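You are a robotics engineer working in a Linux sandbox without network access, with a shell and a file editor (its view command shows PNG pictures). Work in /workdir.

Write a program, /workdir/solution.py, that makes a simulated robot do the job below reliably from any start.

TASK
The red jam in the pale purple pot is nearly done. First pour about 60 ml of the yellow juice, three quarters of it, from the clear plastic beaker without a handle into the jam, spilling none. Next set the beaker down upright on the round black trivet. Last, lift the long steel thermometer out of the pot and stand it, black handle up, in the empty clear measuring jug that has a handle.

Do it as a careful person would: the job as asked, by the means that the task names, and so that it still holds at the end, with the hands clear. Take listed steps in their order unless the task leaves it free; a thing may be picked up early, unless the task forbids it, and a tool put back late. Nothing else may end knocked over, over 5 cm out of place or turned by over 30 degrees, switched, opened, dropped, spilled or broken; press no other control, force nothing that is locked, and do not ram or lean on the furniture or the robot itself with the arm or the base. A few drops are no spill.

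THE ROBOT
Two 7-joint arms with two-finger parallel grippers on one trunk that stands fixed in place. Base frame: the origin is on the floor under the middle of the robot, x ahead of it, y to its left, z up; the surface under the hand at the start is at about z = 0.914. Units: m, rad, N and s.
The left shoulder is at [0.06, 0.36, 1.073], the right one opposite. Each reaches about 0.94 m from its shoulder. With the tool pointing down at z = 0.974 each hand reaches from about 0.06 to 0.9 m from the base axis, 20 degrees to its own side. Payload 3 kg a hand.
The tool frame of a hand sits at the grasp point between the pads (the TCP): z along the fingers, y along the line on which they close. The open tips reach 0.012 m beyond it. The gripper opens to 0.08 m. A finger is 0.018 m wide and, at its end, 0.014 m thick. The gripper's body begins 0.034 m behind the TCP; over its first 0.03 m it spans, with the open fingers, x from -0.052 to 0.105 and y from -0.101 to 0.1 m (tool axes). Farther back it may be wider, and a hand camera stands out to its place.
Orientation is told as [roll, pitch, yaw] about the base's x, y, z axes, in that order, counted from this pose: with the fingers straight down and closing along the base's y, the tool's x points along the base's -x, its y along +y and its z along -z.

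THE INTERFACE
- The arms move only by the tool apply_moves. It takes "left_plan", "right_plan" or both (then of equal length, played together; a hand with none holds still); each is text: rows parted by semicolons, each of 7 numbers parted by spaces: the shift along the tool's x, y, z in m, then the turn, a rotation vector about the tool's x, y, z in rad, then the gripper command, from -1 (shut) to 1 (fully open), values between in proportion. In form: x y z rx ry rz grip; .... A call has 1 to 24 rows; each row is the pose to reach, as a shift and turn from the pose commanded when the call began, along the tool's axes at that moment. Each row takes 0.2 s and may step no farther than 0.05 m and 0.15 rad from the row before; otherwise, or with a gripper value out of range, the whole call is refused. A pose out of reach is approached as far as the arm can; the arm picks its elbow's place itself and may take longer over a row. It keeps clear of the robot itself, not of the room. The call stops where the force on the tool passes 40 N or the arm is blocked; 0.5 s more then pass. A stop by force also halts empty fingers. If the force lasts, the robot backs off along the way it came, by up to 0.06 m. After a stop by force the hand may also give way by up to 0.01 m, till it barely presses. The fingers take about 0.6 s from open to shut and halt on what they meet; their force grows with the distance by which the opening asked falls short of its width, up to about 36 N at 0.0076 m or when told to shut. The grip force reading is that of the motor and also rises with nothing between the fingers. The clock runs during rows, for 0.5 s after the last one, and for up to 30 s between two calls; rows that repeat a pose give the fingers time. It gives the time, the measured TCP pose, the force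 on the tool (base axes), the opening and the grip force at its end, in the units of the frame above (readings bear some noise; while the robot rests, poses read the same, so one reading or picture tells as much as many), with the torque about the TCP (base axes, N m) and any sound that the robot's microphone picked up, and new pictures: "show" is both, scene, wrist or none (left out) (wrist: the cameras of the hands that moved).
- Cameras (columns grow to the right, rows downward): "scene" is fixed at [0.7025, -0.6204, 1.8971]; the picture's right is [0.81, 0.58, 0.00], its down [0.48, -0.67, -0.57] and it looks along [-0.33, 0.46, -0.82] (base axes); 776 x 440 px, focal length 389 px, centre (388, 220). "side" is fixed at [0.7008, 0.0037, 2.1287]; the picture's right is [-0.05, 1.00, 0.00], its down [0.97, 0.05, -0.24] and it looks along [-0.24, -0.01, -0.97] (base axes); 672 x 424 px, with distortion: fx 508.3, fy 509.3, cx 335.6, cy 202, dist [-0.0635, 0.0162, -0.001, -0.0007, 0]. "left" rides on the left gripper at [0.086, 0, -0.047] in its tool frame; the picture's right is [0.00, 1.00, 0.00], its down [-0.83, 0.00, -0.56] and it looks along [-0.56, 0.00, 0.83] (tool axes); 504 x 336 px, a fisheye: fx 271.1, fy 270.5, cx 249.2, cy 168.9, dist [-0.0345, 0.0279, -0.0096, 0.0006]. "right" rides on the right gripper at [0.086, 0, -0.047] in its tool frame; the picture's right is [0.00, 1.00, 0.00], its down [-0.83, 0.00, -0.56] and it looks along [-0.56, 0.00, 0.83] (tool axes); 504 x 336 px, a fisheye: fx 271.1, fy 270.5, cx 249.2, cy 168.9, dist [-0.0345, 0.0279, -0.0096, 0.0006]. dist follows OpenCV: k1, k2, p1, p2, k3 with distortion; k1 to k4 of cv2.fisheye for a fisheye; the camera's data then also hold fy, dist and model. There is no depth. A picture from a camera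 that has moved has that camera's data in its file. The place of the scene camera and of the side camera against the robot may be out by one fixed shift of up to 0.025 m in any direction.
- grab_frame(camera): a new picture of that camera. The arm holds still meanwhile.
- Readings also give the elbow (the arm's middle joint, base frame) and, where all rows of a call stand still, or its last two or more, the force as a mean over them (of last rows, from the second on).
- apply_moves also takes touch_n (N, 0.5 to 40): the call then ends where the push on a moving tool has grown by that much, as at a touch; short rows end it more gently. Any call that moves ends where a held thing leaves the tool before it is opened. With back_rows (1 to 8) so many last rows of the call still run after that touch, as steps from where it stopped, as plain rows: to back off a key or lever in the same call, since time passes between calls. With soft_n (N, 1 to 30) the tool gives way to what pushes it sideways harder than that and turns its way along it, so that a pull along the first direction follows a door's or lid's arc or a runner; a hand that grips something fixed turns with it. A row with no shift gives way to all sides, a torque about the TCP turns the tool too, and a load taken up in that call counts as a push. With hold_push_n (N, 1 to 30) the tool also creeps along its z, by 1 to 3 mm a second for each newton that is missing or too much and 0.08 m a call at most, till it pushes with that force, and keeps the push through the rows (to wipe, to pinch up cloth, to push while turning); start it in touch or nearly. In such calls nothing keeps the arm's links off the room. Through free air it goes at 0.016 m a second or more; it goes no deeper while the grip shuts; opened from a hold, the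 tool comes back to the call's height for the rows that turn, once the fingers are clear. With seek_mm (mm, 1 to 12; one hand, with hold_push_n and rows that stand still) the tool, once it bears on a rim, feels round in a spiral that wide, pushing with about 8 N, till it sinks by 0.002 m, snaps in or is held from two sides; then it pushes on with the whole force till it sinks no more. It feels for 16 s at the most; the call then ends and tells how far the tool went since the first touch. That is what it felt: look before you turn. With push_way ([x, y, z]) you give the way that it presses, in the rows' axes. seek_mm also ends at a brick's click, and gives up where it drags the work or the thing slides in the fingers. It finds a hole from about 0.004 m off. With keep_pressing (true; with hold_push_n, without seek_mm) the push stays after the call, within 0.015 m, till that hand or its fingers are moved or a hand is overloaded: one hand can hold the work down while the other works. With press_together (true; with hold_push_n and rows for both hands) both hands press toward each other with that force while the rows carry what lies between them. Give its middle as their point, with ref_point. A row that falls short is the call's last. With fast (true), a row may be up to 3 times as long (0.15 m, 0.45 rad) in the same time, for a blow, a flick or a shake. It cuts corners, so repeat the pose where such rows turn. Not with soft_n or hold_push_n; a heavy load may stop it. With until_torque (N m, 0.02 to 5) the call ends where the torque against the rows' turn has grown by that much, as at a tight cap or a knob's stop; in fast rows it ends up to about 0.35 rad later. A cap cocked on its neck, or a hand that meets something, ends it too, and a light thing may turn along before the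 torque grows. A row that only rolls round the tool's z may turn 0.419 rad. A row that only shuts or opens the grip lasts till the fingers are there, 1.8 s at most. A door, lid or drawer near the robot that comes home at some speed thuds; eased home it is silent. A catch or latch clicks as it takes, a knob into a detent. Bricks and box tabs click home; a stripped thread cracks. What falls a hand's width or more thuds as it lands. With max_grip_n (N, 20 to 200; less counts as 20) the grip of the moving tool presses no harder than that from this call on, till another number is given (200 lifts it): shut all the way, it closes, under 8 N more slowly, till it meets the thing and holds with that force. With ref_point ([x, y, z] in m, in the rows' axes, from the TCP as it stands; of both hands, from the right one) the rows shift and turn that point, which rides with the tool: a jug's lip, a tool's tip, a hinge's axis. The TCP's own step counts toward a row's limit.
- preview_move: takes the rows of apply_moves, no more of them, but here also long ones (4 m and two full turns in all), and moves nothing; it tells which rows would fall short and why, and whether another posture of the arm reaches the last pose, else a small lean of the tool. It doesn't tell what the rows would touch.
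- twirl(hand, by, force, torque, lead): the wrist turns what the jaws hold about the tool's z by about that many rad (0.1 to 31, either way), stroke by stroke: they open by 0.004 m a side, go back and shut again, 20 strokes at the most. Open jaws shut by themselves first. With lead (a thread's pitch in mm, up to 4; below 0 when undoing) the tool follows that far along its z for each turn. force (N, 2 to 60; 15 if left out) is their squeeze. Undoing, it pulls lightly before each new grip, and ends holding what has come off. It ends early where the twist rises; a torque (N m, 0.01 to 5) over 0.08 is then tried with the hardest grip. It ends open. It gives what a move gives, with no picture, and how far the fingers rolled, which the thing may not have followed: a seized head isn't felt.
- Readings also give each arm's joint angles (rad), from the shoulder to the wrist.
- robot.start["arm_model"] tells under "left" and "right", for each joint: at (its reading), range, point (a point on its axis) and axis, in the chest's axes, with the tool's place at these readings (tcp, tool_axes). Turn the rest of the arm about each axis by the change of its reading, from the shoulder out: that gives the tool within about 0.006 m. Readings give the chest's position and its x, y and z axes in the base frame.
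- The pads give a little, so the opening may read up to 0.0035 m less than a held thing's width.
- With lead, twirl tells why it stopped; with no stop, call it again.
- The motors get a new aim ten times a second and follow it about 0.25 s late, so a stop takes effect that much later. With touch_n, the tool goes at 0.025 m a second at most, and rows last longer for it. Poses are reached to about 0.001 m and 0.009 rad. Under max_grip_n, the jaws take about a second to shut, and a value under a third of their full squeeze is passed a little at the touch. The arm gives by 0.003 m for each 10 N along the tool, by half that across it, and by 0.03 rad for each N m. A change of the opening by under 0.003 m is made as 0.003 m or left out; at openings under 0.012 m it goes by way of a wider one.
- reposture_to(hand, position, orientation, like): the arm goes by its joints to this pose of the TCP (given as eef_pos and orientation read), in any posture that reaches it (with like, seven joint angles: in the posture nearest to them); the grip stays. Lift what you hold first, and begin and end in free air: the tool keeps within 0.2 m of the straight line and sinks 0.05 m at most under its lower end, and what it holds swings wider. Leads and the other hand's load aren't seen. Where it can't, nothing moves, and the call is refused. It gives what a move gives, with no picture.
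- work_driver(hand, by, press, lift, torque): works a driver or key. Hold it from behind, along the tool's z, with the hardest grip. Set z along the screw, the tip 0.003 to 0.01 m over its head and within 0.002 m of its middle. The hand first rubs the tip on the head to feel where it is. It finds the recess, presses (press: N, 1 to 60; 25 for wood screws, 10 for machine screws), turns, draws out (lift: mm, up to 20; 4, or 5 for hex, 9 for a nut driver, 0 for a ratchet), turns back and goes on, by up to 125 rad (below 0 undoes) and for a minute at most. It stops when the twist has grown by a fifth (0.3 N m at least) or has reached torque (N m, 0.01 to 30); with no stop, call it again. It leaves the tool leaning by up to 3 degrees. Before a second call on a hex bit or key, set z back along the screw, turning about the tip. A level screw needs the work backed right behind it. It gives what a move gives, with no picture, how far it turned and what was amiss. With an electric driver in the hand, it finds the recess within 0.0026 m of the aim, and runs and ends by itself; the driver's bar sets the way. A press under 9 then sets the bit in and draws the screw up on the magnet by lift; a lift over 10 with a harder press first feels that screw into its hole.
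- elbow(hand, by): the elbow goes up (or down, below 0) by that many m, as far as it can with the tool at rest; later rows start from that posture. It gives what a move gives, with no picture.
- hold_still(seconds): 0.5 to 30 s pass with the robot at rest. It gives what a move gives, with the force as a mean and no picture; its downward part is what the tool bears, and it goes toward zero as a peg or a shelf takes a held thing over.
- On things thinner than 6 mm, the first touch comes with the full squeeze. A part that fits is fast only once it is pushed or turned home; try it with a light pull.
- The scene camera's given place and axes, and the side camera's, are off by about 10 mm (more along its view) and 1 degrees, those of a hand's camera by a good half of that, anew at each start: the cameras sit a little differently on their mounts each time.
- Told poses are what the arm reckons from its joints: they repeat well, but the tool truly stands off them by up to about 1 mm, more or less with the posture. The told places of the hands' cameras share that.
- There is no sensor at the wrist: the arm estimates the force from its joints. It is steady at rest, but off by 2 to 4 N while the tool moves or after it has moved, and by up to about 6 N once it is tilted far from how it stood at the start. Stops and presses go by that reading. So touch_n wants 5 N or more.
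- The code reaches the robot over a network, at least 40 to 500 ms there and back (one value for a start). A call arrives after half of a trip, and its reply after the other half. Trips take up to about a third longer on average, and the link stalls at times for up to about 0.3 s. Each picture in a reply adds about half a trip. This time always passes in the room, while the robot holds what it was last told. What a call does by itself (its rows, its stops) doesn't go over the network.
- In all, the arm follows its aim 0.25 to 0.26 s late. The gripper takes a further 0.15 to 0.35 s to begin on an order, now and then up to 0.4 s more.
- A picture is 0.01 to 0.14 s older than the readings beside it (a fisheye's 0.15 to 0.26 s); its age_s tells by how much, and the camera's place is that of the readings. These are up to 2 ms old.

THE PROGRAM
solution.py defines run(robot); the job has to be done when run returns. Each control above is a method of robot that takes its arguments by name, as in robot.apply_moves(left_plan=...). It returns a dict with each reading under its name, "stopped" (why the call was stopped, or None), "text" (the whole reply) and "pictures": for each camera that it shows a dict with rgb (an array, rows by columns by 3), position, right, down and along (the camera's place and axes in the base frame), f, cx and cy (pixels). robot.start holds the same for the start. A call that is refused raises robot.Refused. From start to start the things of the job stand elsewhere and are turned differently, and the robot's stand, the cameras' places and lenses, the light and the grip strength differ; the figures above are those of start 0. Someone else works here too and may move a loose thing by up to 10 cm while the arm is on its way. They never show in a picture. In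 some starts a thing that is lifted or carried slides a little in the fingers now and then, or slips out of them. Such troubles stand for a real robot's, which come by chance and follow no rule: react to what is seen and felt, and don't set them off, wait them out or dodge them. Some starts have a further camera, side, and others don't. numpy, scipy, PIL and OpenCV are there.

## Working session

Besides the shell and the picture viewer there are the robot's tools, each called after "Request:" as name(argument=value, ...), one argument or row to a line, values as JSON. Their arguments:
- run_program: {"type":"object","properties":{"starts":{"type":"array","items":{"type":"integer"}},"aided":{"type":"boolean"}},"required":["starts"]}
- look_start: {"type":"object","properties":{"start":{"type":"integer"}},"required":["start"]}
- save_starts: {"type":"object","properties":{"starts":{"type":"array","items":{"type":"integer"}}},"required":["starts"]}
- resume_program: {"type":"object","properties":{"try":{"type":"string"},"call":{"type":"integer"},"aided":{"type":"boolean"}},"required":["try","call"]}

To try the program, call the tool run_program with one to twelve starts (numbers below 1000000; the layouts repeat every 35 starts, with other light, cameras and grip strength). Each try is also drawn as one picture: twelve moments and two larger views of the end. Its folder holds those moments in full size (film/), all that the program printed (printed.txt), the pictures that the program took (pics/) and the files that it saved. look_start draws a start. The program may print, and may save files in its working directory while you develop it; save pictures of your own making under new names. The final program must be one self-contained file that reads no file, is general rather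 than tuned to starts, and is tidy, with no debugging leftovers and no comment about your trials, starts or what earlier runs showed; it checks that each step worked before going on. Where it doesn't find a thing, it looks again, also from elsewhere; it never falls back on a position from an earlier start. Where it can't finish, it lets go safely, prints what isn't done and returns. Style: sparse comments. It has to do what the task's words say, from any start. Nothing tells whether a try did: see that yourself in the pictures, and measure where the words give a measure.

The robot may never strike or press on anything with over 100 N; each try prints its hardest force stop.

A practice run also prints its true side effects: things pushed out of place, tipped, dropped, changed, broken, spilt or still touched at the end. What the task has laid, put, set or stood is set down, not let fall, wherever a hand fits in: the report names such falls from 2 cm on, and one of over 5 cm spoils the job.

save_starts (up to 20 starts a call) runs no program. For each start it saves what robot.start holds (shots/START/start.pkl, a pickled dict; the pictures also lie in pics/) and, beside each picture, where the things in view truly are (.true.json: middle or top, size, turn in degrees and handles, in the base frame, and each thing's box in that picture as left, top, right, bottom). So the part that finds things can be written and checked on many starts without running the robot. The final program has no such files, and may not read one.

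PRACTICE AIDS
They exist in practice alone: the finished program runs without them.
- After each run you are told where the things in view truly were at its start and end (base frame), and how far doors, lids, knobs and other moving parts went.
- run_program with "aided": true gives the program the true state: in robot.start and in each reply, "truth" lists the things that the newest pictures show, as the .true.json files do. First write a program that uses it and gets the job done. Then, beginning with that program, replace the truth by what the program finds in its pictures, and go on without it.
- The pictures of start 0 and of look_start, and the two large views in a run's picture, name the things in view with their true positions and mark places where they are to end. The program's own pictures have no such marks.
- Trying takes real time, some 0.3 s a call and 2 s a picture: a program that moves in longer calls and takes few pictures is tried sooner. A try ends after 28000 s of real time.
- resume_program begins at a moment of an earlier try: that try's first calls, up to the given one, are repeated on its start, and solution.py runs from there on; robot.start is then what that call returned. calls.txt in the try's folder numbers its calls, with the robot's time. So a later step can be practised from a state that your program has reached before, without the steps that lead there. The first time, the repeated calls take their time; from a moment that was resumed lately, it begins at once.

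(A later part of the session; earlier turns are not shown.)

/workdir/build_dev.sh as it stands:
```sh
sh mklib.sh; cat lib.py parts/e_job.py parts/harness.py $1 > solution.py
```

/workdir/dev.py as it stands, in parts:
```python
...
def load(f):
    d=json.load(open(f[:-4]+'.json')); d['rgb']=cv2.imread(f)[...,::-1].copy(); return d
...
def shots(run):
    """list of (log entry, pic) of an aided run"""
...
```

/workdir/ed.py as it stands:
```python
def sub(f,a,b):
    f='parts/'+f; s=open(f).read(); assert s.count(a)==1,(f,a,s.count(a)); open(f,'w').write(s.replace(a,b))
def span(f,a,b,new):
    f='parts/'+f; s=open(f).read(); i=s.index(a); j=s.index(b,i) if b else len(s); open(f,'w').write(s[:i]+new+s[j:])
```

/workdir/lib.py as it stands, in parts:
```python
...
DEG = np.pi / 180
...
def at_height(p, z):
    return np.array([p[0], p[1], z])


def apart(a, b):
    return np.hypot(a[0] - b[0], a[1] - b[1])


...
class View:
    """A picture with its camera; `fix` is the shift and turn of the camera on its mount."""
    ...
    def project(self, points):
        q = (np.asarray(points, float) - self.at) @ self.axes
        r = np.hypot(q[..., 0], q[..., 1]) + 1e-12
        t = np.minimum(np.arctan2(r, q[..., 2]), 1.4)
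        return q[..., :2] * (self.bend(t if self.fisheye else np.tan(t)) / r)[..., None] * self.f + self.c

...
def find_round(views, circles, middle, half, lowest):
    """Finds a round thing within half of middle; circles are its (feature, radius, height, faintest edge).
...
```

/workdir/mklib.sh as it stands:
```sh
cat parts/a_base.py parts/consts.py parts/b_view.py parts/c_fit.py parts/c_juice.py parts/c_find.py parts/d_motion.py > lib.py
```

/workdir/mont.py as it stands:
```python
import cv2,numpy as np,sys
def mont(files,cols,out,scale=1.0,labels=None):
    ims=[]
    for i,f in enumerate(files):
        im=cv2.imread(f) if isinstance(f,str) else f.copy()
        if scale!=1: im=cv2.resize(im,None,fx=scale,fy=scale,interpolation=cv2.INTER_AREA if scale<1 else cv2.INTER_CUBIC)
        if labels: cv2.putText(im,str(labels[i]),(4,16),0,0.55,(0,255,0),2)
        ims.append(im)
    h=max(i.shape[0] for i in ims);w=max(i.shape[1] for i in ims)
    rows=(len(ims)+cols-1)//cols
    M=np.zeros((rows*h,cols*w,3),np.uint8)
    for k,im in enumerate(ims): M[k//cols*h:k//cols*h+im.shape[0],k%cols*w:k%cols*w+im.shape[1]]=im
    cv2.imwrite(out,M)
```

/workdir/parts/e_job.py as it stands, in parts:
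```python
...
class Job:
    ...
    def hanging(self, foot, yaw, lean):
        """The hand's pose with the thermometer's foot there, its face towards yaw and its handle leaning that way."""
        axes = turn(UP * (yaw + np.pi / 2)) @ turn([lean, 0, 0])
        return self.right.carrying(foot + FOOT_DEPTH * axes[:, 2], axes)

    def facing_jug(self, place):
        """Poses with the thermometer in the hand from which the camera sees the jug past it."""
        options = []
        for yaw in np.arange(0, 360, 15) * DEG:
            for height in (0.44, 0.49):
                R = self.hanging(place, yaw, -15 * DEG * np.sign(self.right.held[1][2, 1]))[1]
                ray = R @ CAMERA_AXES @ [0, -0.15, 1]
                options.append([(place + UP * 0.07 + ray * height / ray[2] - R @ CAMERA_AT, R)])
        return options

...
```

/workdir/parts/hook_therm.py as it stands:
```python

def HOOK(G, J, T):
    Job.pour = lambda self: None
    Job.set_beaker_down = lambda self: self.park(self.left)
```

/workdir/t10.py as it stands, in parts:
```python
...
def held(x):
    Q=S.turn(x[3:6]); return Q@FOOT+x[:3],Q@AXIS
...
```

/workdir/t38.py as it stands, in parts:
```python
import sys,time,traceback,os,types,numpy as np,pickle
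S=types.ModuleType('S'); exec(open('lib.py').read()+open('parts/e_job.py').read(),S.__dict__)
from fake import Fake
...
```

View /workdir/v/a.png

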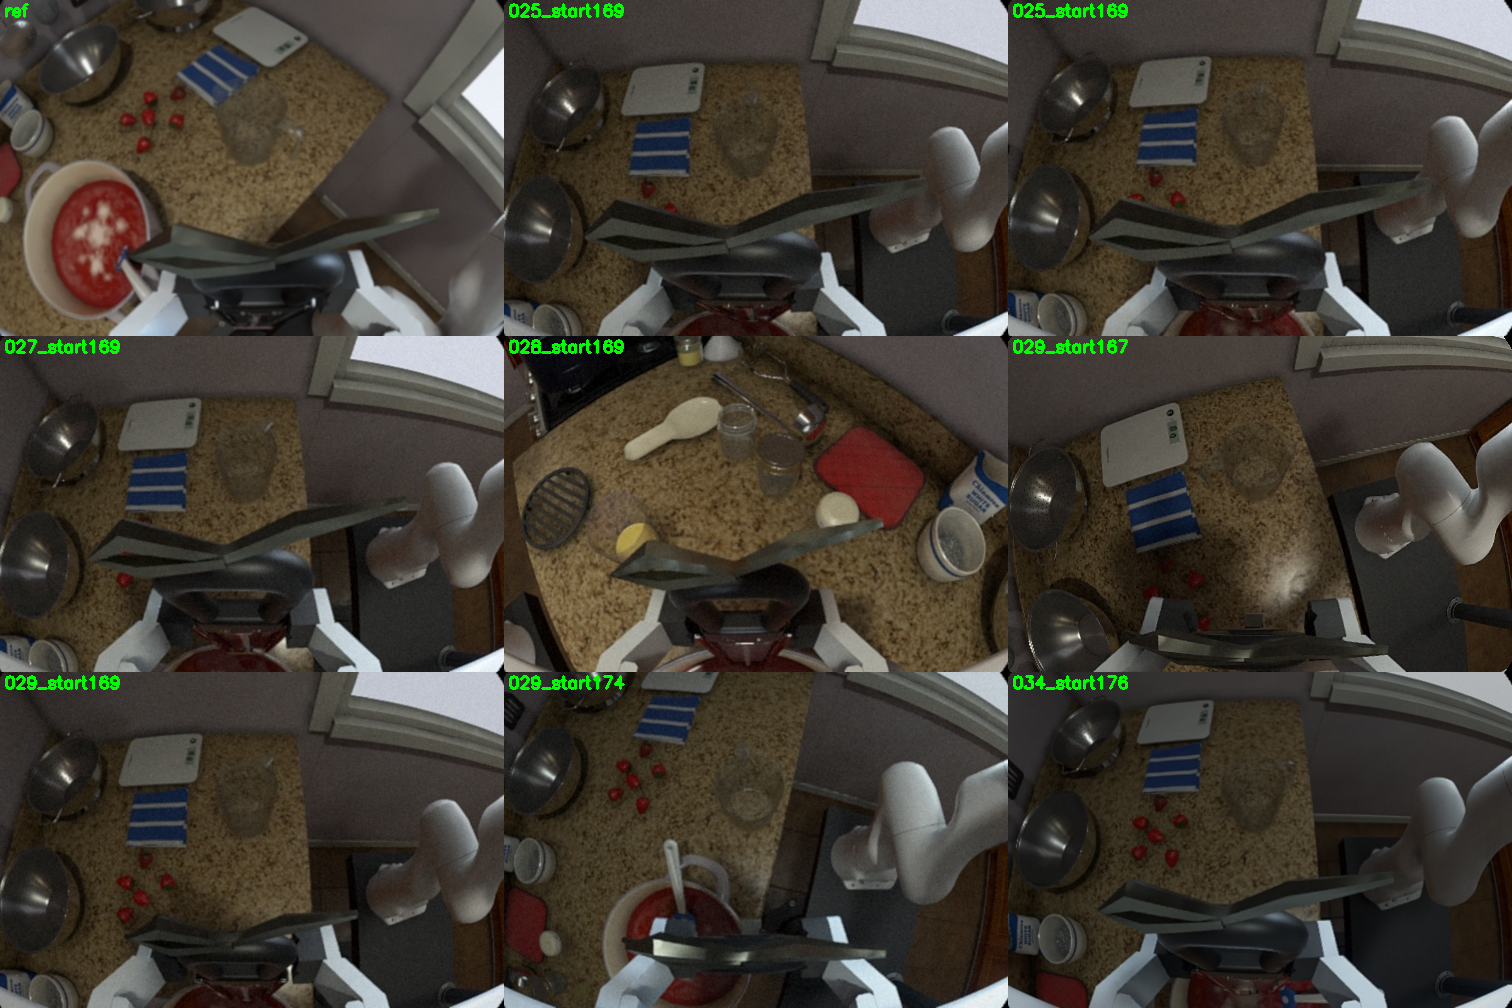

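```bash
cd /workdir; cat parts/c_find.py; cat parts/b_view.py | sed -n 1,75p
```

```text
def find_edge(views):
    """How far ahead the counter begins: there the bright yellowish stone sets in."""
    grid = level_grid((0.32, 0), (0.17, 0.7), 0.005, TOP)
    rise = np.zeros(len(grid) - 4)
    for v in views:
        colour, ok = v.sample(log_colour(v, 1.5), grid)
        stone = 2 * colour[..., 1] - colour[..., 2]
        rise += (np.clip(stone[4:] - stone[:-4], -0.4, 0.4) * (ok[4:] & ok[:-4])).sum(1)
    return grid[2 + np.convolve(rise, np.ones(3), "same").argmax(), 0, 0]


def circle_votes(view, image, grid, radius, faint, lowest):
    """For each middle on a level grid: how much of the circle round it is an edge where the image falls outward."""
    step = grid[1, 0, 0] - grid[0, 0, 0]
    value, ok = view.sample(image, grid)
    slope = np.nan_to_num(np.gradient(cv2.GaussianBlur(value, (3, 3), 0.7)))
    weight = (ok & (view.project(grid)[..., 1] < lowest)) / np.sqrt(slope[0] ** 2 + slope[1] ** 2 + faint ** 2)
    n = int(radius / step) + 3
    out = np.mgrid[-n:n + 1, -n:n + 1] * step
    r = np.hypot(*out) + 1e-9
    band = np.exp(-0.5 * ((r - radius) / (0.6 * step)) ** 2)
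    votes = -sum(cv2.filter2D(s * weight, -1, o / r * band / band.sum(), borderType=cv2.BORDER_CONSTANT) for s, o in zip(slope, out))
    return votes - np.maximum(cv2.GaussianBlur(votes, (0, 0), 0.02 / step), 0)


def find_round(views, circles, middle, half, lowest):
    """Finds a round thing within half of middle; circles are its (feature, radius, height, faintest edge).
    Gives its place and how strongly the best views agree."""
    border = max(c[1] for c in circles) + 0.01
    grids = [level_grid(middle, np.add(half, border), 0.003, middle[2] + c[2]) for c in circles]
    images = [[c[0](v) for c in circles] for v in views]
    votes = [np.mean([circle_votes(v, image, grid, c[1], c[3], lowest) for image, grid, c in zip(row, grids, circles)], 0)
             for v, row in zip(views, images)]
    votes = np.sort(votes, 0)[-3:].mean(0)
    votes[(np.abs(grids[0][..., :2] - middle[:2]) > half).any(-1)] = -1
    best = np.unravel_index(votes.argmax(), votes.shape)
    place = at_height(grids[0][best], middle[2])
    shots = [(v, image, lambda v, x, c=c: circle_outline(v, place + np.r_[x, c[2]], c[1]))
             for v, row in zip(views, images) for image, c in zip(row, circles)]
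    return place + np.r_[fit_edges(shots, [0.004, 0.004], (3, 2), 0.04)[0], 0], votes[best]


def beaker_circles(ml):
    level = juice_level(0.01, ml)
    return [(yellowness, beaker_radius(level), level, 0.03), (greyness, 0.0453, BEAKER_HEIGHT, 0.02), (warmth, 0.0415, BEAKER_HEIGHT, 0.02)]


POT_CIRCLES = [(blueness, 0.1377, 0.1214, 0.03), (redness, 0.1234, 0.0424, 0.03)]
TRIVET_CIRCLES = [(greyness, 0.089, 0.0144, 0.04), (darkness, 0.0904, 0.014, 0.04)]
JUG_CIRCLES = [(haze, 0.061, 0.144, 0.02), (haze, 0.0489, 0.006, 0.02)]


class Round:
    """A round thing on the counter. `sure` is the score from which it counts as seen."""

    def __init__(self, room, name, circles, reach, height, sure):
        self.room, self.name, self.circles, self.reach, self.height, self.sure = room, name, circles, reach, height, sure
        self.place, self.level = None, TOP

    def put(self, place):
        self.place = place
        self.room.drums[self.name] = (place + UP * self.height, self.reach)

    def search(self, views, near=None, lowest=FINGER_ROW):
        if near is None:
            return find_round(views, self.circles, np.array([self.room.edge + 0.19, 0, self.level]), (0.19, 0.73), lowest)
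        return find_round(views, self.circles, at_height(near, self.level), (0.13, 0.13), lowest)

    def find(self, views, near=None, lowest=FINGER_ROW):
        place, score = self.search(views, near, lowest)
        seen = score > self.sure * (0.6 if apart(place, self.place) < 0.008 else 1)
        if seen:
            self.put(place)
        return seen

    def stays(self, views, within):
        return apart(self.search(views, self.place, LAST_ROW)[0], self.place) < within


def rim_scores(views, feature, pot, shape, flank):
    """For each degree of bearing round the pot: how the points of shape (outward, sideways, up) stand out from both flanks."""
    points = pot + np.einsum("aij,kj->aki", turn(UP * np.arange(360)[:, None] * DEG), shape)
    score = 0
    for v in views:
        value, ok = v.sample(feature(v), points)
        value = np.where(ok & (v.project(points)[..., 1] < FINGER_ROW), value, np.nan)
        lead = value - np.maximum(np.roll(value, flank, 0), np.roll(value, -flank, 0))
        score = score + np.clip(np.nan_to_num(lead), -0.1, 0.7).mean(1)
    return np.convolve(np.r_[score[-7:], score, score[:7]], np.hanning(15) / 7, "valid")


def handle_loop():
    """The middle line of the thermometer's black loop in its own frame: across, through and along the plate."""
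    t = np.linspace(0, np.pi / 2, 7)[1:]
    half = np.r_[np.linspace([0.0133, 0.1], [0.0161, 0.1253], 8),
                 np.c_[0.0161 * np.abs(np.cos(t)) ** 0.83, 0.1253 + 0.013 * np.sin(t) ** 0.83]]
    across, along = np.r_[half, half[-2::-1] * [-1, 1]].T
    return np.c_[across, 0 * across, along]


def handle_block():
    return np.array([[a, 0, h] for a in (-0.011, 0, 0.011) for h in (0.07, 0.078, 0.086)])


def clipped_on(pot, way):
    """The thermometer's pose when it hangs on the rim at that bearing."""
    F = turn(UP * (way - np.pi / 2)) @ turn([-CLIP_LEAN, 0, 0])
    return pot + heading(way) * CLIP_RADIUS + 0.002 * F[:, 0] + UP * CLIP_HEIGHT, F


def find_clipped(views, pot):
    """The thermometer on the pot's rim: its plate hides the pale rim, its black handle stands above."""
    rim = [[r, t, z] for r, z in ((0.134, 0.121), (0.131, 0.116)) for t in np.linspace(-0.014, 0.014, 5)]
    middle, F = clipped_on(np.zeros(3), 0)
    handle = middle + np.r_[handle_loop()[::3], handle_block()] @ F.T
    score = rim_scores(views, dimness, pot, rim, 22) + 1.5 * rim_scores(views, darkness, pot, handle, 17)
    return clipped_on(pot, score.argmax() * DEG), score.max()


SPATULA = np.linspace([0.09, 0, 0.085], [0.185, 0, 0.192], 12)


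def find_spatula(views, pot):
    """The bearing at which the spatula's white handle sticks out of the pot, and how clearly it shows."""
    score = rim_scores(views, blueness, pot, SPATULA, 7)
    return score.argmax() * DEG, score.max()


def fit_handle(views, pose):
    """Refines the thermometer's pose by its loop. Gives it and the share of the loop that each view shows there."""
    def moved(x):
        F = pose[1] @ turn(x[3:])
        return pose[0] + pose[1] @ (x[:3] + GRIP_HEIGHT * UP) - GRIP_HEIGHT * F[:, 2], F

    def outline(v, x):
        middle, F = moved(x)
        return tube_outline(v, middle + handle_loop() @ F.T, LOOP_RADIUS)

    x, shares = fit_edges([(v, darkness(v), outline) for v in views], [0.004, 0.003, 0.002, 0.02, 0.02, 0.05], (8, 5, 3, 2), 0.12)
    return moved(x), shares


def find_leaning(views, jug, floor=0.038, rim=0.046, step=0.004):
    """The thermometer standing in the jug, its foot within radius `floor` and its plate leaning on radius `rim`.
    Gives its pose and the share of its loop that each view shows there."""
    feet = level_grid((0, 0), (floor, floor), step, JUG_FLOOR).reshape(-1, 3)
    feet = feet[np.hypot(feet[:, 0], feet[:, 1]) <= floor]
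    up = unit([rim, 0, JUG_HEIGHT] - feet)
    across = unit(up * up[:, 1:2] - [0, 1, 0])
    axes = np.stack([across, np.cross(up, across), up], -1)
    black = np.r_[handle_loop()[::2], handle_block()[::2]]
    beside = np.array([[a, 0, h] for a in (-0.028, 0, 0.028) for h in (0.108, 0.122)])
    points = feet[:, None] + np.einsum("nij,kj->nki", axes, np.r_[black, beside] + FOOT_DEPTH * UP)
    ways = turn(UP * np.arange(0, 2 * np.pi, step / (rim + 0.1))[:, None])
    images, scores = [cv2.GaussianBlur(darkness(v), (0, 0), 1.5) for v in views], np.zeros((len(ways), len(feet)))
    for way, score in zip(ways, scores):
        for v, image in zip(views, images):
            dark, ok = v.sample(image, jug + points @ way.T)
            lead = np.percentile(dark[:, :len(black)], 25, axis=1) - dark[:, len(black):].mean(1)
            score += np.clip(lead, 0, 1.2) * ok.all(1)
    fits = []
    for k, i in zip(*np.unravel_index(np.argsort(-scores.ravel())[:24:4], scores.shape)):
        fits.append(fit_handle(views, (jug + ways[k] @ (feet[i] + FOOT_DEPTH * up[i]), ways[k] @ axes[i])))
    return max(fits, key=lambda fit: sum(fit[1]))


class View:
    """A picture with its camera; `fix` is the shift and turn of the camera on its mount."""

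    def __init__(self, pic, fix=None):
        self.pic, self.rgb = pic, np.asarray(pic["rgb"])
        self.h, self.w = self.rgb.shape[:2]
        self.f = np.array([pic["f"], pic.get("fy", pic["f"])], float)
        self.c = np.array([pic["cx"], pic["cy"]], float)
        self.k = np.array(pic.get("dist", [0, 0, 0, 0, 0]), float)
        self.fisheye = pic.get("model") == "fisheye"
        self.told_at = np.array(pic["position"], float)
        self.told_axes = Rotation.from_matrix(np.stack([pic["right"], pic["down"], pic["along"]], 1)).as_matrix()
        self.mount(np.zeros(6) if fix is None else fix)

    def mount(self, fix):
        self.at = self.told_at + self.told_axes @ fix[:3]
        self.axes = self.told_axes @ turn(fix[3:6])
        return self

    def bend(self, t):
        k, s = self.k, t * t
        if self.fisheye:
            return t * (1 + s * (k[0] + s * (k[1] + s * (k[2] + s * k[3]))))
        s = np.minimum(s, 1.5)
        return t * (1 + s * (k[0] + s * k[1]))

    def project(self, points):
        q = (np.asarray(points, float) - self.at) @ self.axes
        r = np.hypot(q[..., 0], q[..., 1]) + 1e-12
        t = np.minimum(np.arctan2(r, q[..., 2]), 1.4)
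        return q[..., :2] * (self.bend(t if self.fisheye else np.tan(t)) / r)[..., None] * self.f + self.c

    def rays(self, uv):
        m = (np.asarray(uv, float) - self.c) / self.f
        r = np.linalg.norm(m, axis=-1) + 1e-12
        t = r.copy()
        for _ in range(6):
            t = t + r - self.bend(t)
        t = t if self.fisheye else np.arctan(t)
        return np.concatenate([m * (np.sin(t) / r)[..., None], np.cos(t)[..., None]], -1) @ self.axes.T

    def on_level(self, uv, z):
        d = self.rays(uv)
        return self.at + d * ((z - self.at[2]) / np.minimum(d[..., 2], -1e-3))[..., None]

    def inside(self, uv, margin=2):
        u, v = uv[..., 0], uv[..., 1]
        return (u > margin) & (v > margin) & (u < self.w - 1 - margin) & (v < self.h - 1 - margin)

    def sample(self, image, points):
        uv = self.project(points).astype(np.float32)
        flat = uv.reshape(-1, 2)
        grid = np.resize(flat, (-(-len(flat) // 1000), 1000, 2))
        out = cv2.remap(image, grid, None, cv2.INTER_LINEAR, borderMode=cv2.BORDER_REPLICATE)
        out = out.reshape((-1,) + image.shape[2:])[:len(flat)]
        return out.reshape(uv.shape[:-1] + image.shape[2:]), self.inside(uv)


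def level_grid(middle, half, step, z):
    xs = middle[0] + np.arange(-half[0], half[0] + step / 2, step)
    ys = middle[1] + np.arange(-half[1], half[1] + step / 2, step)
    X, Y = np.meshgrid(xs, ys, indexing="ij")
    return np.stack([X, Y, np.full_like(X, z)], -1)


def softened(errors):
    return np.sign(errors) * np.sqrt(np.log1p(errors * errors))


def counter_matches(a, b, step=0.002, reach=14, half=11):
    """Pixel pairs of the same specks of the counter in two views."""
    grid = level_grid((a.at + b.at) / 2 + [0.08, 0, 0], (0.36, 0.42), step, TOP)
    flat = []
```

```bash
cd /workdir; cat > t45.py <<'E'
import dev,numpy as np,glob,sys,lib as S
out=[]
for r in sorted(glob.glob('runs/023*')+glob.glob('runs/029*')+glob.glob('runs/034*')+glob.glob('runs/022*')):
    try: L=dev.shots(r[5:])
    except Exception: continue
    fix=[e for e in L if e['side']=='right'][-1]['fix']
    jug=[e['truth']['measuring jug'] for e in L if 'top' in e['truth'].get('measuring jug',{})][0]['top']; jug=S.at_height(jug,S.TOP)
    for e in L:
        if e['side']!='right' or 'in_jug' in e['tag']: continue
        v=S.View(dev.load(e['file']),np.array(fix)); uv=v.project(jug+S.UP*.07)
        if not(60<uv[0]<444 and 45<uv[1]<200): continue
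        p,s=S.find_round([v],S.JUG_CIRCLES,jug,(.13,.13),246)
        d=jug+S.UP*.07-v.at; out.append((np.degrees(np.arccos(-d[2]/np.linalg.norm(d))),np.linalg.norm(d),s,S.apart(p,jug)*1000,bool(e['held'])))
a=np.array(out)
for lo in range(0,70,10):
    for d0,d1 in((.2,.4),(.4,.48),(.48,.56),(.56,.7),(.7,1)):
        m=(a[:,0]>=lo)&(a[:,0]<lo+10)&(a[:,1]>=d0)&(a[:,1]<d1)
        if m.any(): print(lo,d0,m.sum(),'held',int(a[m,4].sum()),'score',np.round(np.percentile(a[m,2],[0,50,100]),2),'err',np.round(np.percentile(a[m,3],[50,100])))
E
python3 t45.py
```

```text
0 0.2 27 held 0 score [0.48 0.69 0.74] err [1. 2.]
0 0.4 4 held 0 score [0.44 0.5  0.58] err [1. 1.]
0 0.48 3 held 3 score [0.41 0.5  0.5 ] err [1. 1.]
10 0.2 8 held 0 score [0.26 0.35 0.45] err [1. 1.]
10 0.4 19 held 0 score [0.2  0.46 0.63] err [ 1. 89.]
10 0.48 8 held 8 score [0.28 0.38 0.57] err [1. 2.]
20 0.2 4 held 0 score [0.24 0.26 0.28] err [36. 75.]
20 0.4 8 held 0 score [0.23 0.27 0.4 ] err [ 1. 71.]
20 0.48 6 held 6 score [0.3  0.36 0.48] err [1. 2.]
20 0.56 2 held 2 score [0.28 0.35 0.43] err [2. 2.]
30 0.2 4 held 0 score [0.22 0.26 0.36] err [3. 5.]
30 0.4 3 held 0 score [0.35 0.38 0.47] err [1. 2.]
30 0.48 13 held 2 score [0.28 0.35 0.47] err [1. 3.]
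30 0.56 5 held 5 score [0.25 0.27 0.42] err [2. 3.]
40 0.48 4 held 0 score [0.27 0.31 0.35] err [1. 2.]
50 0.56 2 held 0 score [0.18 0.3  0.41] err [ 57. 111.]
```

```bash
cd /workdir; python3 - <<'E'
from ed import *
span('e_job.py','    def facing_jug','                ray = R @','''    def facing_jug(self, place):
        """Poses from which the camera sees the jug past the held thermometer, which hangs as straight as that allows."""
        F, options = self.right.held[1], []
        lean = np.clip(np.arccos(-F[2, 2]) - 62 * DEG, 0, 15 * DEG) * np.sign(F[2, 1])
        for yaw in np.arange(0, 360, 15) * DEG:
            for height in (0.41, 0.46):
                R = self.hanging(place, yaw, -lean)[1]
''')
E
sh mklib.sh; (timeout 570 python3 t38.py 0 $(seq 0 17) $(seq 1000 1019) > o1.txt 2>&1 &) ; timeout 560 python3 t38.py 0 $(seq 18 34) $(seq 1020 1039) > o2.txt 2>&1; sleep 10; cat o1.txt o2.txt | grep -c " ok "; cat o1.txt o2.txt | grep -v " ok "| cut -c1-300
```

```text
74
Trying again: the right arm has no free way.
```

```bash
cd /workdir; sleep 20; cat o1.txt o2.txt | grep -c " ok "; cat o1.txt o2.txt | grep -A1 -v " ok "| cut -c1-300; sh build_dev.sh parts/hook_therm.py
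```

```text
75
Trying again: the right arm has no free way.
1026 ('lean', 10, [-0.018, -0.03, 0.242]) ok 14
```

Request:
run_program(
  starts=[174,0,167,169,176,140],
  aided=true,
)

```text
start 174: the program ran to its end; ended at 136 s after 89 calls; force stops 0; side effects: none; picture: runs/036_start174/film.png
truly, at the start (base frame, m): measuring beaker middle [0.609, 0.239, 0.965], turned -91.0 degrees; jam pot middle [0.426, -0.052, 0.975], turned 81.0 degrees; trivet top [0.377, 0.398, 0.932], turned 108.0 degrees; jam thermometer middle [0.304, 0.013, 1.08], turned 61.0 degrees; measuring jug top [0.368, -0.369, 0.918], turned -66.0 degrees; dotted spatula middle [0.44, -0.158, 1.015], turned -172.0 degrees; jar lid middle [0.745, 0.18, 0.994], turned -80.0 degrees; open canning jar middle [0.745, 0.28, 0.956], turned -60.0 degrees; capped canning jar middle [0.745, 0.18, 0.956], turned -80.0 degrees; spoon rest middle [0.675, 0.4, 0.928], turned -6.0 degrees; ladle middle [0.845, 0.34, 0.958], turned -87.0 degrees; dial middle [0.755, 0.065, 0.962], turned to 0.0 degrees (shut 0.0, open 355.0); trivet middle [0.377, 0.398, 0.923], turned 108.0 degrees; measuring jug middle [0.374, -0.382, 0.986], turned -66.0 degrees
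truly, at the end (base frame, m): measuring beaker middle [0.609, 0.239, 0.965], turned -91.0 degrees; jam pot middle [0.426, -0.052, 0.975], turned 81.0 degrees; trivet top [0.377, 0.398, 0.932], turned 108.0 degrees; jam thermometer middle [0.368, -0.325, 1.082], turned -174.0 degrees; measuring jug top [0.367, -0.367, 0.918], turned -69.0 degrees; dotted spatula middle [0.44, -0.158, 1.015], turned -171.0 degrees; thermometer clip middle [0.365, -0.337, 1.028], turned to -19.0 degrees (shut -19.0, open 25.0); trivet middle [0.377, 0.398, 0.923], turned 108.0 degrees; measuring jug middle [0.372, -0.38, 0.986], turned -69.0 degrees
truly, parts that move: dial turns from 0 (shut) to 355 (open) degrees: 0 at the start, 0 to 0 on the way, 0 at the end; thermometer clip turns from -19 (shut) to 25 (open) degrees: -7.7 at the start, -19 to -7.7 on the way, -19 at the end; wide cabinet drawer slides from 0 (shut) to 400 (open) mm: 0 at the start, 0 to 0 on the way, 0 at the end
p0.54(1); b0.28(1); t0.65(1); j0.25(0); p0.56(1); clip 152 0.9; p0.62(1); clip 147 1.3; elbow [ 0.2 -0.7 -0.4] [-0.  -0.6 -0.2] [ 0. -0.  0.] None; j0.59(2); p0.39(1); clip 150 2.3; loop [0.8 0.5]; loop [0.5]; w38.5 t94; SLID [ 4  0 -4]; j0.27(2); down True 2; leaning [0.7] 8/8 (9); end t 136

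start 0: the program ran to its end; ended at 115 s after 79 calls; force stops 0; side effects: none; picture: runs/036_start0/film.png
truly, at the start (base frame, m): measuring beaker middle [0.409, 0.172, 0.965], turned -84.0 degrees; jam pot middle [0.549, -0.129, 0.975], turned 3.0 degrees; trivet top [0.448, 0.469, 0.932], turned -57.0 degrees; jam thermometer middle [0.586, 0.004, 1.08], turned -16.0 degrees; measuring jug top [0.501, -0.487, 0.918], turned -166.0 degrees; dotted spatula middle [0.448, -0.166, 1.015], turned 111.0 degrees; thermometer clip middle [0.59, 0.004, 1.024], turned to -7.7 degrees (shut -19.0, open 25.0)
truly, at the end (base frame, m): measuring beaker middle [0.409, 0.172, 0.965], turned -84.0 degrees; jam pot middle [0.549, -0.129, 0.975], turned 3.0 degrees; trivet top [0.448, 0.469, 0.932], turned -57.0 degrees; jam thermometer middle [0.503, -0.446, 1.081], turned -180.0 degrees; measuring jug top [0.501, -0.487, 0.918], turned -165.0 degrees; dotted spatula middle [0.448, -0.166, 1.015], turned 111.0 degrees; thermometer clip middle [0.499, -0.459, 1.028], turned to -19.0 degrees (shut -19.0, open 25.0); trivet middle [0.448, 0.469, 0.923], turned -57.0 degrees; measuring jug middle [0.487, -0.49, 0.986], turned -165.0 degrees
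truly, parts that move: thermometer clip turns from -19 (shut) to 25 (open) degrees: -7.7 at the start, -19 to -7.6 on the way, -19 at the end; dial turns from 0 (shut) to 355 (open) degrees: 0 at the start, 0 to 0 on the way, 0 at the end
p0.58(1); b0.35(1); t0.69(1); j0.35(1); p0.64(1); clip 71 2.2; elbow [ 0.2 -0.7 -0.4] [ 0.1 -0.7 -0.3] [ 0. -0. -0.] None; j0.67(2); p0.32(1); clip 73 2.7; loop [0.8 0.9]; loop [0.6]; w40.0 t73; SLID [-11   0   4]; j0.31(2); down True 2; leaning [0.7] 9/9 (8); end t 115

start 167: the program ran to its end; ended at 119 s after 76 calls; force stops 0; side effects: none; picture: runs/036_start167/film.png
truly, at the start (base frame, m): measuring beaker middle [0.581, 0.265, 0.965], turned 108.0 degrees; jam pot middle [0.396, -0.02, 0.975], turned -172.0 degrees; trivet top [0.367, 0.58, 0.932], turned -147.0 degrees; jam thermometer middle [0.371, -0.156, 1.08], turned 169.0 degrees; measuring jug top [0.374, -0.539, 0.918], turned -2.0 degrees; skimmer middle [0.942, -0.18, 1.257], turned -175.0 degrees; slotted spoon middle [0.942, -0.28, 1.267], turned 173.0 degrees; thermometer clip middle [0.367, -0.157, 1.024], turned to -7.7 degrees (shut -19.0, open 25.0); strawberry middle [0.64, -0.286, 0.927], turned 46.0 degrees; strawberry middle [0.56, -0.27, 0.929], turned -90.0 degrees; strawberry middle [0.6, -0.32, 0.93], turned -23.0 degrees; turner middle [0.94, -0.38, 1.266], turned 180.0 degrees; dotted spatula middle [0.493, 0.026, 1.015], turned -64.0 degrees; strawberry middle [0.65, -0.355, 0.93], turned 178.0 degrees; steel mixing bowl middle [0.84, -0.28, 0.976], turned -90.0 degrees; strawberry middle [0.55, -0.365, 0.929], turned 111.0 degrees
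truly, at the end (base frame, m): measuring beaker middle [0.581, 0.265, 0.965], turned 108.0 degrees; jam pot middle [0.396, -0.02, 0.975], turned -172.0 degrees; trivet top [0.367, 0.58, 0.932], turned -147.0 degrees; jam thermometer middle [0.377, -0.496, 1.082], turned -178.0 degrees; measuring jug top [0.373, -0.538, 0.918], turned -4.0 degrees; trivet middle [0.367, 0.58, 0.923], turned -147.0 degrees; measuring jug middle [0.388, -0.539, 0.986], turned -4.0 degrees
truly, parts that move: thermometer clip turns from -19 (shut) to 25 (open) degrees: -7.7 at the start, -7.7 to -7.7 on the way, -7.7 at the end; dial turns from 0 (shut) to 355 (open) degrees: 0 at the start, 0 to 0 on the way, 0 at the end; kitchen scale tare button slides from 0 (shut) to 2 (open) mm: -0 at the start, -0 to -0 on the way, -0 at the end
p0.49(1); b0.34(2); t0.61(1); j0.34(1); p0.53(1); clip -99 2.9; elbow [ 0.2 -0.7 -0.3] [-0.  -0.6 -0.2] [ 0. -1.  0.] None; j0.63(1); p0.44(0); clip -101 2.9; loop [0.7 0.8]; loop [0.6]; w38.4 t83; j0.41(1); down True -2; leaning [0.8] 8/7 (6); end t 119

start 169: the program ran to its end; ended at 121 s after 82 calls; force stops 0; side effects: none; picture: runs/036_start169/film.png
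truly, at the start (base frame, m): measuring beaker middle [0.554, 0.273, 0.965], turned -14.0 degrees; jam pot middle [0.508, -0.039, 0.975], turned -21.0 degrees; trivet top [0.44, 0.465, 0.932], turned -62.0 degrees; jam thermometer middle [0.596, 0.068, 1.08], turned -40.0 degrees; measuring jug top [0.479, -0.519, 0.918], turned -122.0 degrees; thermometer clip middle [0.599, 0.067, 1.024], turned to -7.7 degrees (shut -19.0, open 25.0); strawberry middle [0.66, -0.27, 0.929], turned -90.0 degrees; strawberry middle [0.65, -0.365, 0.929], turned 111.0 degrees; strawberry middle [0.7, -0.32, 0.93], turned -23.0 degrees; dotted spatula middle [0.401, -0.032, 1.015], turned 87.0 degrees; strawberry middle [0.74, -0.286, 0.927], turned 46.0 degrees; strawberry middle [0.75, -0.355, 0.93], turned 178.0 degrees; bruised strawberry middle [0.709, -0.407, 0.927], turned -113.0 degrees; measuring jug middle [0.471, -0.532, 0.986], turned -122.0 degrees
truly, at the end (base frame, m): measuring beaker middle [0.554, 0.273, 0.965], turned -14.0 degrees; jam pot middle [0.508, -0.039, 0.975], turned -21.0 degrees; trivet top [0.44, 0.465, 0.932], turned -62.0 degrees; jam thermometer middle [0.494, -0.474, 1.064], turned 177.0 degrees; measuring jug top [0.482, -0.517, 0.918], turned -118.0 degrees; thermometer clip middle [0.487, -0.507, 1.02], turned to -19.0 degrees (shut -19.0, open 25.0); measuring jug middle [0.475, -0.53, 0.986], turned -118.0 degrees; trivet middle [0.44, 0.465, 0.923], turned -62.0 degrees
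truly, parts that move: thermometer clip turns from -19 (shut) to 25 (open) degrees: -7.7 at the start, -19 to -7.7 on the way, -19 at the end; kitchen scale tare button slides from 0 (shut) to 2 (open) mm: -0 at the start, -0 to -0 on the way, -0 at the end; dial turns from 0 (shut) to 355 (open) degrees: 0 at the start, 0 to 0 on the way, 0 at the end
p0.55(1); b0.34(1); t0.71(1); j0.33(1); p0.59(1); clip 46 2.1; elbow [ 0.2 -0.7 -0.4] [ 0.1 -0.7 -0.3] [ 1. -1. -0.] None; j0.63(2); p0.35(3); clip 49 2.5; loop [0.7 0.8]; loop [0.8]; w40.0 t76; SLID [-11   0   4]; j0.36(3); down True 5; leaning [0.2] 30/32 (6); leaning [0.6] 29/32 (11); end t 121

start 176: the program ran to its end; ended at 116 s after 78 calls; force stops 0; side effects: none; picture: runs/036_start176/film.png
truly, at the start (base frame, m): measuring beaker middle [0.42, 0.203, 0.965], turned 87.0 degrees; jam pot middle [0.43, -0.078, 0.975], turned -7.0 degrees; trivet top [0.381, 0.389, 0.932], turned 33.0 degrees; jam thermometer middle [0.491, 0.047, 1.08], turned -27.0 degrees; measuring jug top [0.429, -0.484, 0.918], turned -145.0 degrees; thermometer clip middle [0.495, 0.046, 1.024], turned to -7.7 degrees (shut -19.0, open 25.0); dotted spatula middle [0.324, -0.096, 1.015], turned 100.0 degrees; strawberry middle [0.61, -0.37, 0.929], turned -90.0 degrees; strawberry middle [0.69, -0.386, 0.927], turned 46.0 degrees; strawberry middle [0.65, -0.42, 0.93], turned -23.0 degrees; measuring jug middle [0.417, -0.492, 0.986], turned -145.0 degrees; dial middle [0.755, 0.015, 0.962], turned to 0.0 degrees (shut 0.0, open 355.0); strawberry middle [0.6, -0.465, 0.929], turned 111.0 degrees; skimmer middle [0.992, -0.28, 1.257], turned -175.0 degrees
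truly, at the end (base frame, m): measuring beaker middle [0.42, 0.203, 0.965], turned 87.0 degrees; jam pot middle [0.43, -0.078, 0.975], turned -7.0 degrees; trivet top [0.381, 0.389, 0.932], turned 33.0 degrees; jam thermometer middle [0.43, -0.445, 1.081], turned 176.0 degrees; measuring jug top [0.429, -0.484, 0.918], turned -145.0 degrees; thermometer clip middle [0.425, -0.458, 1.028], turned to -19.0 degrees (shut -19.0, open 25.0); dotted spatula middle [0.324, -0.096, 1.015], turned 101.0 degrees; trivet middle [0.381, 0.389, 0.923], turned 33.0 degrees; measuring jug middle [0.417, -0.492, 0.986], turned -145.0 degrees
truly, parts that move: thermometer clip turns from -19 (shut) to 25 (open) degrees: -7.7 at the start, -19 to -7.6 on the way, -19 at the end; dial turns from 0 (shut) to 355 (open) degrees: 0 at the start, 0 to 0 on the way, 0 at the end
p0.54(0); b0.39(1); t0.67(2); j0.40(1); p0.54(0); clip 63 3.2; elbow [ 0.2 -0.7 -0.4] [ 0.1 -0.7 -0.3] [ 0. -1.  0.] None; j0.73(1); p0.34(1); clip 63 2.2; loop [0.9 0.8]; loop [0.8]; w38.4 t77; SLID [6 1 0]; j0.35(0); down True -3; leaning [0.7] 10/9 (7); end t 116

start 140: the program ran to its end; ended at 122 s after 79 calls; force stops 0; side effects: none; picture: runs/036_start140/film.png
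truly, at the start (base frame, m): measuring beaker middle [0.409, 0.172, 0.965], turned -84.0 degrees; jam pot middle [0.549, -0.129, 0.975], turned 3.0 degrees; trivet top [0.448, 0.469, 0.932], turned -57.0 degrees; jam thermometer middle [0.586, 0.004, 1.08], turned -16.0 degrees; measuring jug top [0.501, -0.487, 0.918], turned -166.0 degrees; dotted spatula middle [0.448, -0.166, 1.015], turned 111.0 degrees; thermometer clip middle [0.59, 0.004, 1.024], turned to -7.7 degrees (shut -19.0, open 25.0); jar lid middle [0.795, 0.18, 0.994], turned -80.0 degrees; capped canning jar middle [0.795, 0.18, 0.956], turned -80.0 degrees; open canning jar middle [0.795, 0.28, 0.956], turned -60.0 degrees; trivet middle [0.448, 0.469, 0.923], turned -57.0 degrees
truly, at the end (base frame, m): measuring beaker middle [0.409, 0.172, 0.965], turned -84.0 degrees; jam pot middle [0.549, -0.129, 0.975], turned 3.0 degrees; trivet top [0.448, 0.469, 0.932], turned -57.0 degrees; jam thermometer middle [0.499, -0.444, 1.081], turned -173.0 degrees; measuring jug top [0.501, -0.487, 0.918], turned -166.0 degrees; dotted spatula middle [0.448, -0.166, 1.015], turned 111.0 degrees; thermometer clip middle [0.497, -0.46, 1.028], turned to -19.0 degrees (shut -19.0, open 25.0); trivet middle [0.448, 0.469, 0.923], turned -57.0 degrees; measuring jug middle [0.487, -0.49, 0.986], turned -166.0 degrees
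truly, parts that move: thermometer clip turns from -19 (shut) to 25 (open) degrees: -7.7 at the start, -19 to -7.6 on the way, -19 at the end; dial turns from 0 (shut) to 355 (open) degrees: 0 at the start, 0 to 0 on the way, 0 at the end
p0.59(1); b0.36(1); t0.69(2); j0.37(1); p0.64(1); clip 71 2.4; elbow [ 0.2 -0.7 -0.4] [ 0.1 -0.7 -0.3] [-0.  0. -0.] None; j0.73(1); p0.31(2); clip 73 2.6; loop [0.9 0.9]; loop [0.7]; w38.4 t78; j0.29(3); down True -1; leaning [0.8] 11/11 (7); end t 122
```

```bash
cd /workdir; python3 - <<'E'
import dev,numpy as np
from mont import mont
L=dev.shots('036_start169')
for e in L[-4:]:
    t=e['truth']['jam thermometer']; print(e['tag'],round(e['t']),e['width'],t['centre'],t['tilt'],t['yaw'])
mont([e['file'] for e in L[-3:]]+['runs/036_start169/film/'+f for f in sorted(__import__('os').listdir('runs/036_start169/film'))[-3:]],3,'v/a.png')
E
tail -22 runs/036_start169/calls.txt
```

```text
attempt/stand_thermometer/take_thermometer 66 0.08 [0.596, 0.068, 1.08] 8 -40.0
attempt/stand_thermometer/sight 86 0.04 [0.481, -0.172, 1.224] 7 -180.0
attempt/stand_thermometer/in_jug 112 0.0798 [0.494, -0.474, 1.064] 32 177.0
attempt/stand_thermometer/in_jug 119 0.0798 [0.494, -0.474, 1.064] 32 177.0
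61 80.8 s apply_moves
62 84.8 s apply_moves
63 85.9 s hold_still
64 86.0 s grab_frame
65 86.4 s preview_move
66 90.6 s apply_moves
67 95.4 s apply_moves
68 98.0 s apply_moves
69 99.2 s apply_moves
70 103.2 s apply_moves
71 104.4 s apply_moves
72 106.0 s apply_moves
73 107.2 s apply_moves
74 110.8 s apply_moves
75 111.8 s hold_still
76 111.9 s grab_frame
77 112.8 s preview_move
78 118.0 s apply_moves
79 119.0 s hold_still
80 119.1 s grab_frame
81 119.9 s preview_move
82 120.7 s apply_moves
```

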